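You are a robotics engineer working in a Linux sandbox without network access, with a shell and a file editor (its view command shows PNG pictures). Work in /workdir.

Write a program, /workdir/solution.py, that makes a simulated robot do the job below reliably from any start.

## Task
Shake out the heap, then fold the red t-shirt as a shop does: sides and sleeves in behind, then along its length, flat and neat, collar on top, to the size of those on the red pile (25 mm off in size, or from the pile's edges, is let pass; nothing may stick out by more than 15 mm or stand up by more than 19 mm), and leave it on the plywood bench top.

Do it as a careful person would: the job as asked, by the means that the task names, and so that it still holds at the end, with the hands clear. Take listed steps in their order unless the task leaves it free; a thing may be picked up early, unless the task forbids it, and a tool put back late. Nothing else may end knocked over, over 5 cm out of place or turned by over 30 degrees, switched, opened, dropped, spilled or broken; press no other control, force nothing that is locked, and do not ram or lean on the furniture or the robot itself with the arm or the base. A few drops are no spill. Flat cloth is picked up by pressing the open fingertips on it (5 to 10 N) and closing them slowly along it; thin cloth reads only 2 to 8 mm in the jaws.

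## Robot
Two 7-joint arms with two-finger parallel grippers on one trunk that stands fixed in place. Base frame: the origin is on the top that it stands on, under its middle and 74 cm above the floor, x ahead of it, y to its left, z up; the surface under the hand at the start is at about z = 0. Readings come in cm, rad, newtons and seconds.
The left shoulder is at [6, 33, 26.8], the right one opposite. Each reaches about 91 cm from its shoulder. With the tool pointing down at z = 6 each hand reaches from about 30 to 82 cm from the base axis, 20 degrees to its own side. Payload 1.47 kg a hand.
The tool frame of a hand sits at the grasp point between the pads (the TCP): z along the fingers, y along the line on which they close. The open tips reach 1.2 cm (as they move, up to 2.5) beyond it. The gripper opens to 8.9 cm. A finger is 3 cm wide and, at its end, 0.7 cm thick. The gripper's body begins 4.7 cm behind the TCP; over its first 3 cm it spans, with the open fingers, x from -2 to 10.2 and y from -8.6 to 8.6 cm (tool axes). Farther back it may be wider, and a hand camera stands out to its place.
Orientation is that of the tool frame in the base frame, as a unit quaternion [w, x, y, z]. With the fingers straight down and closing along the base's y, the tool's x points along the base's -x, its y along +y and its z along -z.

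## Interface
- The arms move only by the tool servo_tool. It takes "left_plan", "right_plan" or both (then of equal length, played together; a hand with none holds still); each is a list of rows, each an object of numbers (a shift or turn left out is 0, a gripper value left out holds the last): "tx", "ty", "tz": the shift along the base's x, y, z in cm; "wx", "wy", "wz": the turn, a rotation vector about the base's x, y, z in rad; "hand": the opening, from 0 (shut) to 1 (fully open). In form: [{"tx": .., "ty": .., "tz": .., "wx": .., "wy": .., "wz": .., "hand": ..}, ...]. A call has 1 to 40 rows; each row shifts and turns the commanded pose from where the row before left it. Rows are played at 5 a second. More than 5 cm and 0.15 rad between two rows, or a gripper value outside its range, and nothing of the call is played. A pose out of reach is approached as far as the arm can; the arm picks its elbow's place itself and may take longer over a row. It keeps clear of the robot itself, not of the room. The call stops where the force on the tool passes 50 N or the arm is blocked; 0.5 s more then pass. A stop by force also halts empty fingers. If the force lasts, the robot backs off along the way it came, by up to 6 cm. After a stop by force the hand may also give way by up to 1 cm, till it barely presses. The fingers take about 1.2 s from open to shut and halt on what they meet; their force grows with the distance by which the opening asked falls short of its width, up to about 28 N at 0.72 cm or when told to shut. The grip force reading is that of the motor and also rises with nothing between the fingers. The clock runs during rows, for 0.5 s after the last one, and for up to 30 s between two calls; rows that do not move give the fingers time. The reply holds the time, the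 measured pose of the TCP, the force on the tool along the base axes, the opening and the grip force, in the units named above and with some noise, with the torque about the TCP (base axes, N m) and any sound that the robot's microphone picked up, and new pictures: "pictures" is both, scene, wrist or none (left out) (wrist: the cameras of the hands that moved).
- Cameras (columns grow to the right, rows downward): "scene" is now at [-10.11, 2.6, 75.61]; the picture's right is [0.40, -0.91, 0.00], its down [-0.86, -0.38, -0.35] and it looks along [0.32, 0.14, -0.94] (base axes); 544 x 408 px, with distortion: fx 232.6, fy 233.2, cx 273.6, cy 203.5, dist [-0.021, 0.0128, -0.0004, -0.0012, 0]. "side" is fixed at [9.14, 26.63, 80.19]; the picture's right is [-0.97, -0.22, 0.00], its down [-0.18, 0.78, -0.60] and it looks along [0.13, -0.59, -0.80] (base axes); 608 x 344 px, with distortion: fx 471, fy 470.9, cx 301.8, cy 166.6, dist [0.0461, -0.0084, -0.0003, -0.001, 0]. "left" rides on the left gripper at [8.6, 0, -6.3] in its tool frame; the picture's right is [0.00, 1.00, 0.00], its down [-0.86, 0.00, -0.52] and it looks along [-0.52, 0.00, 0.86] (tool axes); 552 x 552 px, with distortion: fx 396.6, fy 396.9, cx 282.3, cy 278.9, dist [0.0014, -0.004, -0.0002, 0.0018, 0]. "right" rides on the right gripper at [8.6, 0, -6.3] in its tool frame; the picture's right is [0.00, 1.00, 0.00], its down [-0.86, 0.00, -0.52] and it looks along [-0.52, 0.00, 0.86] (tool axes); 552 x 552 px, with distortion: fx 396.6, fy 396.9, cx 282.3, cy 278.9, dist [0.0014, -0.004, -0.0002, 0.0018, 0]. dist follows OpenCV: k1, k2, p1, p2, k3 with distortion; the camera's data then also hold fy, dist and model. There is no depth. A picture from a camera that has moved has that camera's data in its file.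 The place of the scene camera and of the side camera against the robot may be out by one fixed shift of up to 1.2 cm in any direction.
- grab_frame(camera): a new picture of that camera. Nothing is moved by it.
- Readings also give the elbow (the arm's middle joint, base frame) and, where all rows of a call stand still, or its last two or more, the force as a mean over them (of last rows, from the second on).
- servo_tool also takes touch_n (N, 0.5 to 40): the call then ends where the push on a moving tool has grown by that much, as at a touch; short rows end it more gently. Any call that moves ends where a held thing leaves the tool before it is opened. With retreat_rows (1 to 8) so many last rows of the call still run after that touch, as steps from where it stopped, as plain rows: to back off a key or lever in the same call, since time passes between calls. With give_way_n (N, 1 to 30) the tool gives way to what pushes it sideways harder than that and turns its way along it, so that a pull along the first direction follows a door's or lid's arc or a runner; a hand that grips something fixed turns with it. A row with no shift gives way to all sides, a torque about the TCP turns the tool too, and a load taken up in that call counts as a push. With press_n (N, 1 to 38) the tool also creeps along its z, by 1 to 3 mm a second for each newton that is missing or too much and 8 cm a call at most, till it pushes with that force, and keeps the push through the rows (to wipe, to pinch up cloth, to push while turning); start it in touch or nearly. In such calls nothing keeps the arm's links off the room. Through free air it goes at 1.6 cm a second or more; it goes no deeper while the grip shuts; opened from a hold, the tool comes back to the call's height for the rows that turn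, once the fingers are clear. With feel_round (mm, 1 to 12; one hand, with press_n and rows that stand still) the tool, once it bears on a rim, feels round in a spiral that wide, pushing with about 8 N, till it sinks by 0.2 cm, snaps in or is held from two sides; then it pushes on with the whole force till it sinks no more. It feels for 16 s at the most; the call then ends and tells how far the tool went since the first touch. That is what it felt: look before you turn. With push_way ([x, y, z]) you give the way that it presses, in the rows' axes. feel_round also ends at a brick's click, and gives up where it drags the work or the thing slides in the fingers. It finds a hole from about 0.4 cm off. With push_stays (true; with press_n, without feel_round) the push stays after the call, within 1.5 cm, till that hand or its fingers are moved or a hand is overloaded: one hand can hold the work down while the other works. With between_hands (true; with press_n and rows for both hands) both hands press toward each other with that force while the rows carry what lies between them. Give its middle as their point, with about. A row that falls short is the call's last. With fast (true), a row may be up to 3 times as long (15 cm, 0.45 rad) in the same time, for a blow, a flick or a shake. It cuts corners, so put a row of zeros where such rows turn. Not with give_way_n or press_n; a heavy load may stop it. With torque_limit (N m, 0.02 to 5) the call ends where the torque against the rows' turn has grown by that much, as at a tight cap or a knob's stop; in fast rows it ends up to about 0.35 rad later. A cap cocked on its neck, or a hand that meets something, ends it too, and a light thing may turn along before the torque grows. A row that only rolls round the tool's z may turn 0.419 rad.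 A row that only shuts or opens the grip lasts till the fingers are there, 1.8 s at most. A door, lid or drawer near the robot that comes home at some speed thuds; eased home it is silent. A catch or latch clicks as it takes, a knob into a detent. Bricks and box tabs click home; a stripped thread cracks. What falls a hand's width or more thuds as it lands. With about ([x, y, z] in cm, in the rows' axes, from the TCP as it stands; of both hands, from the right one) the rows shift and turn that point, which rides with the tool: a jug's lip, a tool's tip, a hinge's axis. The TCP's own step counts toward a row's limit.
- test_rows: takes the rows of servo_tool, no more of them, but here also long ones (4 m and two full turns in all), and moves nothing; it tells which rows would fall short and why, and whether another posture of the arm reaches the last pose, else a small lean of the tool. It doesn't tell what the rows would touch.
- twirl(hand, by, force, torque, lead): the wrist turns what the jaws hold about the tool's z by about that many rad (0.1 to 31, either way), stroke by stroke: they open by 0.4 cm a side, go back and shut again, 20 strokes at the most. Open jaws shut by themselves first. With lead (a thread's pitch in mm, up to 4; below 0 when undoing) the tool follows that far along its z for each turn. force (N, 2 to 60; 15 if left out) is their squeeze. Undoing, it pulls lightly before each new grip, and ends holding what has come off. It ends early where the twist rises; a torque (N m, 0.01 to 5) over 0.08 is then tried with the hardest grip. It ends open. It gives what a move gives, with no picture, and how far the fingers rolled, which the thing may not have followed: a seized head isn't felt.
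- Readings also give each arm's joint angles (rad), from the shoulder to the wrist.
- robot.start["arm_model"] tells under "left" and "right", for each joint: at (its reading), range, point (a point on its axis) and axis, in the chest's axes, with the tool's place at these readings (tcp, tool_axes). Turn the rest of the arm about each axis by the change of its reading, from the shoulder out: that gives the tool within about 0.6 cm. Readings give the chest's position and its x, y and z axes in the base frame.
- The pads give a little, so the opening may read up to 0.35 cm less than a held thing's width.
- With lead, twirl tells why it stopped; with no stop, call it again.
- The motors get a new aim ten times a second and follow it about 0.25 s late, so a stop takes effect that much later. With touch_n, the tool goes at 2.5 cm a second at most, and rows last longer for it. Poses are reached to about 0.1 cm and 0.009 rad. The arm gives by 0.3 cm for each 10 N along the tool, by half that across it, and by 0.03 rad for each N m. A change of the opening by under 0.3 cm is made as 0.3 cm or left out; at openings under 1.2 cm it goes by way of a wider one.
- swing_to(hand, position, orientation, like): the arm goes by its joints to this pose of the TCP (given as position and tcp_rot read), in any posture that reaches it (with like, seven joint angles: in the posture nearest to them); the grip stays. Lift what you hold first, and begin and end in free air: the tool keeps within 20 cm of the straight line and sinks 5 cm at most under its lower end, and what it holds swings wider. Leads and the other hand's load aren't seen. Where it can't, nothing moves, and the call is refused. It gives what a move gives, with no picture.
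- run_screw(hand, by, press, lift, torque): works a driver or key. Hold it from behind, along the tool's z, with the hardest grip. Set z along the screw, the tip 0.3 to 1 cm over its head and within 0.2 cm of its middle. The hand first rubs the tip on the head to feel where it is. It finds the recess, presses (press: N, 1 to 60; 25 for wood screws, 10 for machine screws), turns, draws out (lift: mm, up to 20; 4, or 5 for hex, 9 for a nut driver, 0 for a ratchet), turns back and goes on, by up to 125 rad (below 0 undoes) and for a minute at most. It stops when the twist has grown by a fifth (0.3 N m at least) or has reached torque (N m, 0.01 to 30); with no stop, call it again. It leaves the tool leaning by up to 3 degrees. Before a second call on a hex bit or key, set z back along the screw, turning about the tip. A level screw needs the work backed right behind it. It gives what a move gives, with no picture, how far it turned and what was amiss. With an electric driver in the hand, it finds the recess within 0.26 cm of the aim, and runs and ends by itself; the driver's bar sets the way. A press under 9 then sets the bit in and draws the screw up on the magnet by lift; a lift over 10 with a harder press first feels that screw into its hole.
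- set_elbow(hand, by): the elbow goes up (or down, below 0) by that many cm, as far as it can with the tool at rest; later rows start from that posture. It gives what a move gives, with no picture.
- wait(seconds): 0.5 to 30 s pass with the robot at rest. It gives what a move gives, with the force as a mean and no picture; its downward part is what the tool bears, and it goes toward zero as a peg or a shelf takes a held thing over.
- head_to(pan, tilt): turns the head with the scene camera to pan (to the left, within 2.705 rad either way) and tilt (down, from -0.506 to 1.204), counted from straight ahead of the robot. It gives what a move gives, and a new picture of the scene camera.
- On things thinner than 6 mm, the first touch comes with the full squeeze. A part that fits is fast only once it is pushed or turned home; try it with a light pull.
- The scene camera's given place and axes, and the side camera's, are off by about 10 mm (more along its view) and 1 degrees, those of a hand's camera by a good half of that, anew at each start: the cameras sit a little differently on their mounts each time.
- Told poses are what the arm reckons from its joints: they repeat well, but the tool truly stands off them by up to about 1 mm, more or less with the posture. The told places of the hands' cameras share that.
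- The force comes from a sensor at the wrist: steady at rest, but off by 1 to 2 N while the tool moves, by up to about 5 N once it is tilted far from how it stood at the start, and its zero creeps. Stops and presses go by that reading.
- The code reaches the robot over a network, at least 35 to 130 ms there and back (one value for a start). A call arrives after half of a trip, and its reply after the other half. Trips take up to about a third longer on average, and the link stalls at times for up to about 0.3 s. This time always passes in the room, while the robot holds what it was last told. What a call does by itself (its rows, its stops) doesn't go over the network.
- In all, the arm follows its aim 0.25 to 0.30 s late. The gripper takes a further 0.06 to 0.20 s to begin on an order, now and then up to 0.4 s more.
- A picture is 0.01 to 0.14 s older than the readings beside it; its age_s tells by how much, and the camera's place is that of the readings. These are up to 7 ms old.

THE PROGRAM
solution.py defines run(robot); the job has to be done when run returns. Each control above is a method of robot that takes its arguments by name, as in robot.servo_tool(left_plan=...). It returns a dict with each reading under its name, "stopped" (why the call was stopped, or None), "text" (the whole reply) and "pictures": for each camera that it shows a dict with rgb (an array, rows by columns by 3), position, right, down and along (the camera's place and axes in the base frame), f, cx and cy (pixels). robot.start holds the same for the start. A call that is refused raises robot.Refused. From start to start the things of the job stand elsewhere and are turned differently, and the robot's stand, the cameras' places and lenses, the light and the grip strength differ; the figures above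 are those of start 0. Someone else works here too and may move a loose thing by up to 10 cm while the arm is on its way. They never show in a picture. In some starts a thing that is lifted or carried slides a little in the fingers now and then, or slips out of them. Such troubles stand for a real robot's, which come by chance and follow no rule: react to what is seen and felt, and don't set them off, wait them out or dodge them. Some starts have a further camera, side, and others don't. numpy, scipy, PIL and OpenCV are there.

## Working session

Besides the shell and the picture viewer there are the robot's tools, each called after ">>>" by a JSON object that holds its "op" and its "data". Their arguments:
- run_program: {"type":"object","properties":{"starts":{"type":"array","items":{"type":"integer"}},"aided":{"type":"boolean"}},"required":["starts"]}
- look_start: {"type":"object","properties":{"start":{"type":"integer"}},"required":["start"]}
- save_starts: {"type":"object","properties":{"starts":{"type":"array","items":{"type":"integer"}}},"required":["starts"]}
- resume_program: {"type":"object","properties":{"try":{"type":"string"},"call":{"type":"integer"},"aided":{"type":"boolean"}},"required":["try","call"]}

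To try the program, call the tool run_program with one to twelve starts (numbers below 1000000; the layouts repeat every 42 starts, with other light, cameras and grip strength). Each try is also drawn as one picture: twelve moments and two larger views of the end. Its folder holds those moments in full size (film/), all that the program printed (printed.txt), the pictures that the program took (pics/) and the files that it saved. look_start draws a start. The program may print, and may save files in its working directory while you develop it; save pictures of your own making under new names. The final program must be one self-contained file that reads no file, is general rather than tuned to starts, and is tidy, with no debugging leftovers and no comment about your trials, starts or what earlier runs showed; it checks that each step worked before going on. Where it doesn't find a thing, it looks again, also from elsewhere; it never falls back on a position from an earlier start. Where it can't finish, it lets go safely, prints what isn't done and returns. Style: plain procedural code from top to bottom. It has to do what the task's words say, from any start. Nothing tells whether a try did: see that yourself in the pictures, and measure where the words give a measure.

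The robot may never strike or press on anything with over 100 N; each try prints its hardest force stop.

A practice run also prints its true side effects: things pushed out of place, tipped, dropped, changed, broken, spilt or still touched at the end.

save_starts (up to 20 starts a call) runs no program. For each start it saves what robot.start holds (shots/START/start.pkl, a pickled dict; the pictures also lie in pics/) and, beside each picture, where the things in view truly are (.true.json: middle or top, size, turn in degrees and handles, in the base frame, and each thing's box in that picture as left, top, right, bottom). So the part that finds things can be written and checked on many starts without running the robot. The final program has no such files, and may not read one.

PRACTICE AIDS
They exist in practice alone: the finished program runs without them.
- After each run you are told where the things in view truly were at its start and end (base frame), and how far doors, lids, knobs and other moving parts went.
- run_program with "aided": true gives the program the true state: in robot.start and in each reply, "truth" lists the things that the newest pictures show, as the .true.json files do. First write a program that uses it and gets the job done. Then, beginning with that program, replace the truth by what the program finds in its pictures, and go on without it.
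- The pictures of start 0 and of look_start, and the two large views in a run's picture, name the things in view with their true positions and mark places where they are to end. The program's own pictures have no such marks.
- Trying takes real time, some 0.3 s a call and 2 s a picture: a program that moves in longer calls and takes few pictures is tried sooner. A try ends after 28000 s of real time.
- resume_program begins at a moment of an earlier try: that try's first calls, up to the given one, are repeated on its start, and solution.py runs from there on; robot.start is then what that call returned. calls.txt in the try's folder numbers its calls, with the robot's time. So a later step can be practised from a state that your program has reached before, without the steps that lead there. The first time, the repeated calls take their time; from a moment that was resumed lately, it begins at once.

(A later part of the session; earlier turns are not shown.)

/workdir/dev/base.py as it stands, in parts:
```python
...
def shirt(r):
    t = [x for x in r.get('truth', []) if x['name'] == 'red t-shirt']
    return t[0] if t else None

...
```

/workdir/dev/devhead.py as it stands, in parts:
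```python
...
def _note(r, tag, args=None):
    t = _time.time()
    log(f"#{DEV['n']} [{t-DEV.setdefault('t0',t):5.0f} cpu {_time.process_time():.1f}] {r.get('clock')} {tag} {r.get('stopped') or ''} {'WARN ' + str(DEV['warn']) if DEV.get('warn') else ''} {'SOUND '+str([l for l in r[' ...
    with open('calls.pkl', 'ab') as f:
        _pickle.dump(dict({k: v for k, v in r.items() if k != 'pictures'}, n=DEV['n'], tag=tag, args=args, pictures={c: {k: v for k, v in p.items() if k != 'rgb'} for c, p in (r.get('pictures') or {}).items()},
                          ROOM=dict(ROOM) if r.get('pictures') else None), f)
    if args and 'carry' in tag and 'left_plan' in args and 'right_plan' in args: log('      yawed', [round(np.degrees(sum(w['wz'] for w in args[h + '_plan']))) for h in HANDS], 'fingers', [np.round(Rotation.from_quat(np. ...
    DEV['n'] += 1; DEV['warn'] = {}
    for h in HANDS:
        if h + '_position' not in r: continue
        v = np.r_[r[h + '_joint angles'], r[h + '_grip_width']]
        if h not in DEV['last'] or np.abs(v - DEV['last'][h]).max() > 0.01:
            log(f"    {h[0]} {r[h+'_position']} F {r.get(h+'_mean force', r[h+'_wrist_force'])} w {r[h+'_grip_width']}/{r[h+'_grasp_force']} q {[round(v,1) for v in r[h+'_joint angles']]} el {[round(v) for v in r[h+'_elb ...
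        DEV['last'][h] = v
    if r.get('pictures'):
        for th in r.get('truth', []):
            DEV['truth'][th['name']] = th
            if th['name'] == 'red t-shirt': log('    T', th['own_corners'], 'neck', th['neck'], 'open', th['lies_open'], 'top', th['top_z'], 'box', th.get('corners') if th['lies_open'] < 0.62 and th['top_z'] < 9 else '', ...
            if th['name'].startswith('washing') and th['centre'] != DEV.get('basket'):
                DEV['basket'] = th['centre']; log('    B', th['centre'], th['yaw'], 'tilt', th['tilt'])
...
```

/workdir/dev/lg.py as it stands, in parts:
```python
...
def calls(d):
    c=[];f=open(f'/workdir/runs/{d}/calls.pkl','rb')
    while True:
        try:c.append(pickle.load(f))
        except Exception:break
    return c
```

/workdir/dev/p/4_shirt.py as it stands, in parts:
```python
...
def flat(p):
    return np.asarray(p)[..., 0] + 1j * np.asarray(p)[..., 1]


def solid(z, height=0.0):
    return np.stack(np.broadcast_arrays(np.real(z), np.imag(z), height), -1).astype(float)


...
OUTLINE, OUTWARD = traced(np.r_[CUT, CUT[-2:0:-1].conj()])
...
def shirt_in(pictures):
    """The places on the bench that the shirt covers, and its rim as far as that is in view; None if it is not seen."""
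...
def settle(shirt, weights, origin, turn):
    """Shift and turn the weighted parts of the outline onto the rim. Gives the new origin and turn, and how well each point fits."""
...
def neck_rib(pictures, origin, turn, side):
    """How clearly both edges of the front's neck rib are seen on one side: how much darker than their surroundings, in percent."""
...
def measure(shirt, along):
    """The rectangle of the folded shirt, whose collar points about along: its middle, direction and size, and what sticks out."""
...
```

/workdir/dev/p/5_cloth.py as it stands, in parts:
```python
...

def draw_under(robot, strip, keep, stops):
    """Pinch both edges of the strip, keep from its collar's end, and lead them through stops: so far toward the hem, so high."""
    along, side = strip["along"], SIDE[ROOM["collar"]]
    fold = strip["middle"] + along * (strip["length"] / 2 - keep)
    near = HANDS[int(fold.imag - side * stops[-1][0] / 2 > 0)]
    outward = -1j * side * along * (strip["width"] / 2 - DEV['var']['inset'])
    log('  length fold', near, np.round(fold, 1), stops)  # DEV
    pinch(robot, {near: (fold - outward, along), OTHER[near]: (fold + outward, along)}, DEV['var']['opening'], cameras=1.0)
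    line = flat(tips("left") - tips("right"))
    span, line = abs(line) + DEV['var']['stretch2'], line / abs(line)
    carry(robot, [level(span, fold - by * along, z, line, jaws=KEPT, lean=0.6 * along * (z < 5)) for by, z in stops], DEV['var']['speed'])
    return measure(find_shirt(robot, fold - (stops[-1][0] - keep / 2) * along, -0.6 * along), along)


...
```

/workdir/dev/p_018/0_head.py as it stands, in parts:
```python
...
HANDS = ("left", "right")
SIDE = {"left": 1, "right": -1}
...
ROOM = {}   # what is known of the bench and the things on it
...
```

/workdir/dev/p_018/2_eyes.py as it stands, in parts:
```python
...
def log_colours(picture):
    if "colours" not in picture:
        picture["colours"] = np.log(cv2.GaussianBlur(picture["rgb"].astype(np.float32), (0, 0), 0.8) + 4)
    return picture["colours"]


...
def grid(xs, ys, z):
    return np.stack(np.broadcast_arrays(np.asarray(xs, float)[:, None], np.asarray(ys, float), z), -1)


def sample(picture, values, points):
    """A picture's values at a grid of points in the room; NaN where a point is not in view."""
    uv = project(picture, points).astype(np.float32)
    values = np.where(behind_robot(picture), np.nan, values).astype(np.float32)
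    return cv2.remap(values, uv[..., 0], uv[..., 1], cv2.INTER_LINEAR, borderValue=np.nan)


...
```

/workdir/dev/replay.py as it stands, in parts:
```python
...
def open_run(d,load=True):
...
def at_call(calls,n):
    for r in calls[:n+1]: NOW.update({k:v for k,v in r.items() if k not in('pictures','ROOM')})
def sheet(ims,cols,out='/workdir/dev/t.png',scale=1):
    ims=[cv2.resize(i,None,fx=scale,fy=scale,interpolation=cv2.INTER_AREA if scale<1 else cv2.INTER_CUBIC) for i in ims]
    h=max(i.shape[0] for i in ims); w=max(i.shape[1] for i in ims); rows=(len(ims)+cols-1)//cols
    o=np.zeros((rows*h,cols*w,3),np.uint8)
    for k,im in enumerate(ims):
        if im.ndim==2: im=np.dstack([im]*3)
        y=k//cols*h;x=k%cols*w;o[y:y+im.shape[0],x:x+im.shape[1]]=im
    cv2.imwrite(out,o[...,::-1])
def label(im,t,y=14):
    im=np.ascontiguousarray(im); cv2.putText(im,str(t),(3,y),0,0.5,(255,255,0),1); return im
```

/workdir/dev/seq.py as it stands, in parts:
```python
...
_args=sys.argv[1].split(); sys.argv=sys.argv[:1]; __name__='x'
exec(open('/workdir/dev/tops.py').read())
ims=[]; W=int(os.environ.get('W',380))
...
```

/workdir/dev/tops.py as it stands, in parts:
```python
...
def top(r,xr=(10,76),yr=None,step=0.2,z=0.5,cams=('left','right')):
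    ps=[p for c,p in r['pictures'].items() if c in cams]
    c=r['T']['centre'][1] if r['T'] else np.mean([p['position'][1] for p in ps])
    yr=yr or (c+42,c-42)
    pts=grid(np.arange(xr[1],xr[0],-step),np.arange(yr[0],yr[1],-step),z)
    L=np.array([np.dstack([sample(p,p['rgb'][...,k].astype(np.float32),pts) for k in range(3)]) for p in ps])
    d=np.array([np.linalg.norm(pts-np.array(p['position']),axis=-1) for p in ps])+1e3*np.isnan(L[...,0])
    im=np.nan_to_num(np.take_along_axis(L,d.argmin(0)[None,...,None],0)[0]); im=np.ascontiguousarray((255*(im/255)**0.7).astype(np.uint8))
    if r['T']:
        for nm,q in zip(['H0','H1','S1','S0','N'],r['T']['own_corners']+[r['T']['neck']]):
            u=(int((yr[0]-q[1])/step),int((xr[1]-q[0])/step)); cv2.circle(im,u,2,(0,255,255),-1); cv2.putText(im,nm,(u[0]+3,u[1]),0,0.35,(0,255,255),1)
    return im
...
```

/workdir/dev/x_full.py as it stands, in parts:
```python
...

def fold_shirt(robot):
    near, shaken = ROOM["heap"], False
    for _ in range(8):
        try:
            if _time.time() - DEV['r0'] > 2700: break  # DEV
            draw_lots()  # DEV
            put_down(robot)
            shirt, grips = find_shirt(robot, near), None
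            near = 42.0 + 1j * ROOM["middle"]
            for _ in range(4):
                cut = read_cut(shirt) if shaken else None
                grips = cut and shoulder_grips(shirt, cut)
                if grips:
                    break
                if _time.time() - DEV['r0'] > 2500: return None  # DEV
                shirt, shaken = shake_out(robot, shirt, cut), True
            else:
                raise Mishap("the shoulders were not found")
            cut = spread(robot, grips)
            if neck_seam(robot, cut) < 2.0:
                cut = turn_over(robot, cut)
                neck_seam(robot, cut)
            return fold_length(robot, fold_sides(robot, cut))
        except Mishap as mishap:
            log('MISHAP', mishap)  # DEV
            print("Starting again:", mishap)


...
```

```bash
cd /workdir; export OPENBLAS_NUM_THREADS=1; cat > dev/rough.py <<'E'
import sys
_args=sys.argv[1].split(); sys.argv=sys.argv[:1]; __name__='x'
exec(open('/workdir/dev/tops.py').read())
log=lambda *a:None
def creases(shirt, f):
    points=solid(f['middle']+f['along']*flat(grid(np.arange(2.0-f['length']/2,f['length']/2-12,0.25),np.arange(2.0-f['width']/2,f['width']/2-2.0,0.25),0)),1.0)
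    L=[]
    for p in shirt['pictures']:
        v=sample(p,log_colours(p)[...,0],points); ok=np.isfinite(v).astype(np.float32); v=np.nan_to_num(v)
        a,b=(cv2.GaussianBlur(v,(0,0),s)/(cv2.GaussianBlur(ok,(0,0),s)+1e-6) for s in(1.5,7))
        L.append(np.where(ok>0,100*abs(a-b),np.nan))
    return np.array(L)
ims=[]
for a in _args:
    d,ns=a.split(':'); calls=open_run(d)
    for n in map(int,ns.split(',')):
        while not calls[n]['pictures']: n-=1
        r=calls[n]; at_call(calls,n); ps=[p for c,p in r['pictures'].items() if c in HANDS]
        sh=shirt_in(ps); T=r['T']; print(d,n,'area',len(sh['places'])//16,'seen',round(sh['seen'],2),'top',T and T['top_z'],T and T['lies_open'],end=' ')
        if 'fold_' in r['tag'].replace('fold_shirt','') or 'draw_under' in r['tag'] or d[:3]=='024':
            f=measure(sh,1j*SIDE[ROOM['collar']]); L=creases(sh,f); M=np.nanmax(L,0)
            o=f['middle']+f['along']*(f['length']/2-68.2)
            w=1.0*(OUTLINE.real>65.5); o2,t2,fits=settle(sh,w,o,f['along'])
            print(np.round([f['length'],f['width'],f['beyond']],1),'crease',np.nanpercentile(M,[50,90,98,99.5]).round(1),'collar',fits[w>0].mean().round(2),np.round((o2+t2*66.4-f['middle'])/f['along'],1),'rib',[round(float(neck_rib(ps,o2,t2,s)),1) for s in(1,-1)],end='')
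            ims.append(label(np.dstack([np.clip(np.nan_to_num(M.T)*25,0,255).astype(np.uint8)]*3),f'{d} {n}'))
        print()
sheet(ims,5,scale=1.5)
E
python3 dev/rough.py '017_start0:68,75,80 017_start1:69 017_start13:55,62,69,74 017_start17:54,61 017_start2:53,60,65 017_start3:81 022_start2:5,10 018_start2:6,10 019_start2:6 020_start2:6 021_start2:6,10 023_start2:5 024_start2:14' 2>&1 | grep -v Warn
```

```text
017_start0 68 area 2513 seen 0.89 top 4.2 0.69 
017_start0 75 area 1627 seen 1.0 top 4.2 0.45 [67.5 24.5  4.7] crease [ 4.5 13.7 25.5 36.8] collar 0.95 (30+2j) rib [0.8, 2.2]
017_start0 80 area 1045 seen 1.0 top 6.0 0.29 [39.2 26.7  3.3] crease [ 3.2  8.3 15.  19.8] collar 0.73 (18.2-0.4j) rib [1.3, 1.7]
017_start1 69 area 2575 seen 1.0 top 3.7 0.73 
017_start13 55 area 2393 seen 1.0 top 5.1 0.67 
017_start13 62 area 2381 seen 1.0 top 3.8 0.67 
017_start13 69 area 1783 seen 1.0 top 4.0 0.5 [67.2 26.8  1.4] crease [ 2.1  4.7  8.  16.5] collar 0.89 (32+2.6j) rib [2.8, 2.6]
017_start13 74 area 1072 seen 1.0 top 4.7 0.29 [37.9 29.   0.7] crease [ 2.7  7.1 14.7 19.5] collar 0.65 (17.2-1.3j) rib [2.3, 2.8]
017_start17 54 area 1703 seen 1.0 top 4.4 0.49 
017_start17 61 area 1360 seen 1.0 top 3.7 0.39 
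017_start2 53 area 2421 seen 0.81 top 4.9 0.69 
017_start2 60 area 1784 seen 1.0 top 2.3 0.51 [67.9 26.2  1.2] crease [2.2 4.8 6.8 8. ] collar 0.97 (32.2+0.8j) rib [2.3, 2.3]
017_start2 65 area 977 seen 0.94 top 4.6 0.28 [37.1 26.4  1.6] crease [2.1 4.4 6.6 7.9] collar 0.98 (16.8+0.1j) rib [2.8, 2.8]
017_start3 81 area 2169 seen 1.0 top 7.5 0.61 
022_start2 5 area 2609 seen 0.79 top 2.9 0.73 
022_start2 10 area 1969 seen 1.0 top 3.7 0.55 [67.5 29.3  1.2] crease [ 3.1 12.4 26.2 43.4] collar 0.97 (32-1.9j) rib [0.7, 1.5]
018_start2 6 area 1880 seen 1.0 top 2.4 0.53 [67.7 27.7  1.2] crease [ 2.1  5.2  7.9 10. ] collar 0.99 (32.3+1.1j) rib [2.5, 2.8]
018_start2 10 area 1284 seen 1.0 top 3.8 0.36 [37.3 36.2  2.7] crease [ 2.6  6.4 12.  21.9] collar 0.96 (17.2+1.1j) rib [3.1, 3.2]
019_start2 6 area 1847 seen 1.0 top 2.7 0.52 [67.7 27.4  1.4] crease [2.1 5.2 7.5 9. ] collar 0.99 (32.2+0.8j) rib [2.5, 3.1]
020_start2 6 area 1843 seen 1.0 top 2.7 0.52 [67.7 27.2  1.4] crease [ 2.2  5.2  8.3 10.4] collar 0.99 (32.2+0.8j) rib [2.6, 3.1]
021_start2 6 area 1880 seen 1.0 top 2.9 0.53 [67.6 27.5  1.2] crease [ 2.6  6.2 10.7 13.6] collar 0.99 (32.2+1.1j) rib [2.7, 2.9]
021_start2 10 area 1126 seen 1.0 top 4.6 0.32 [37.8 30.6  1.2] crease [ 2.5  5.6  9.6 13.5] collar 0.98 (17.2+0.9j) rib [3.1, 3.2]
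023_start2 5 area 1071 seen 1.0 top 4.2 0.31 [37.8 28.7  2.3] crease [ 2.7  5.6  8.2 11.5] collar 0.99 (16.9+0.8j) rib [2.9, 3.1]
024_start2 14 area 1082 seen 1.0 top 3.7 0.31 [37.8 28.7  2.1] crease [ 3.1  6.3  8.9 10.3] collar 0.99 (17.2+0.8j) rib [2.5, 3.1]
```

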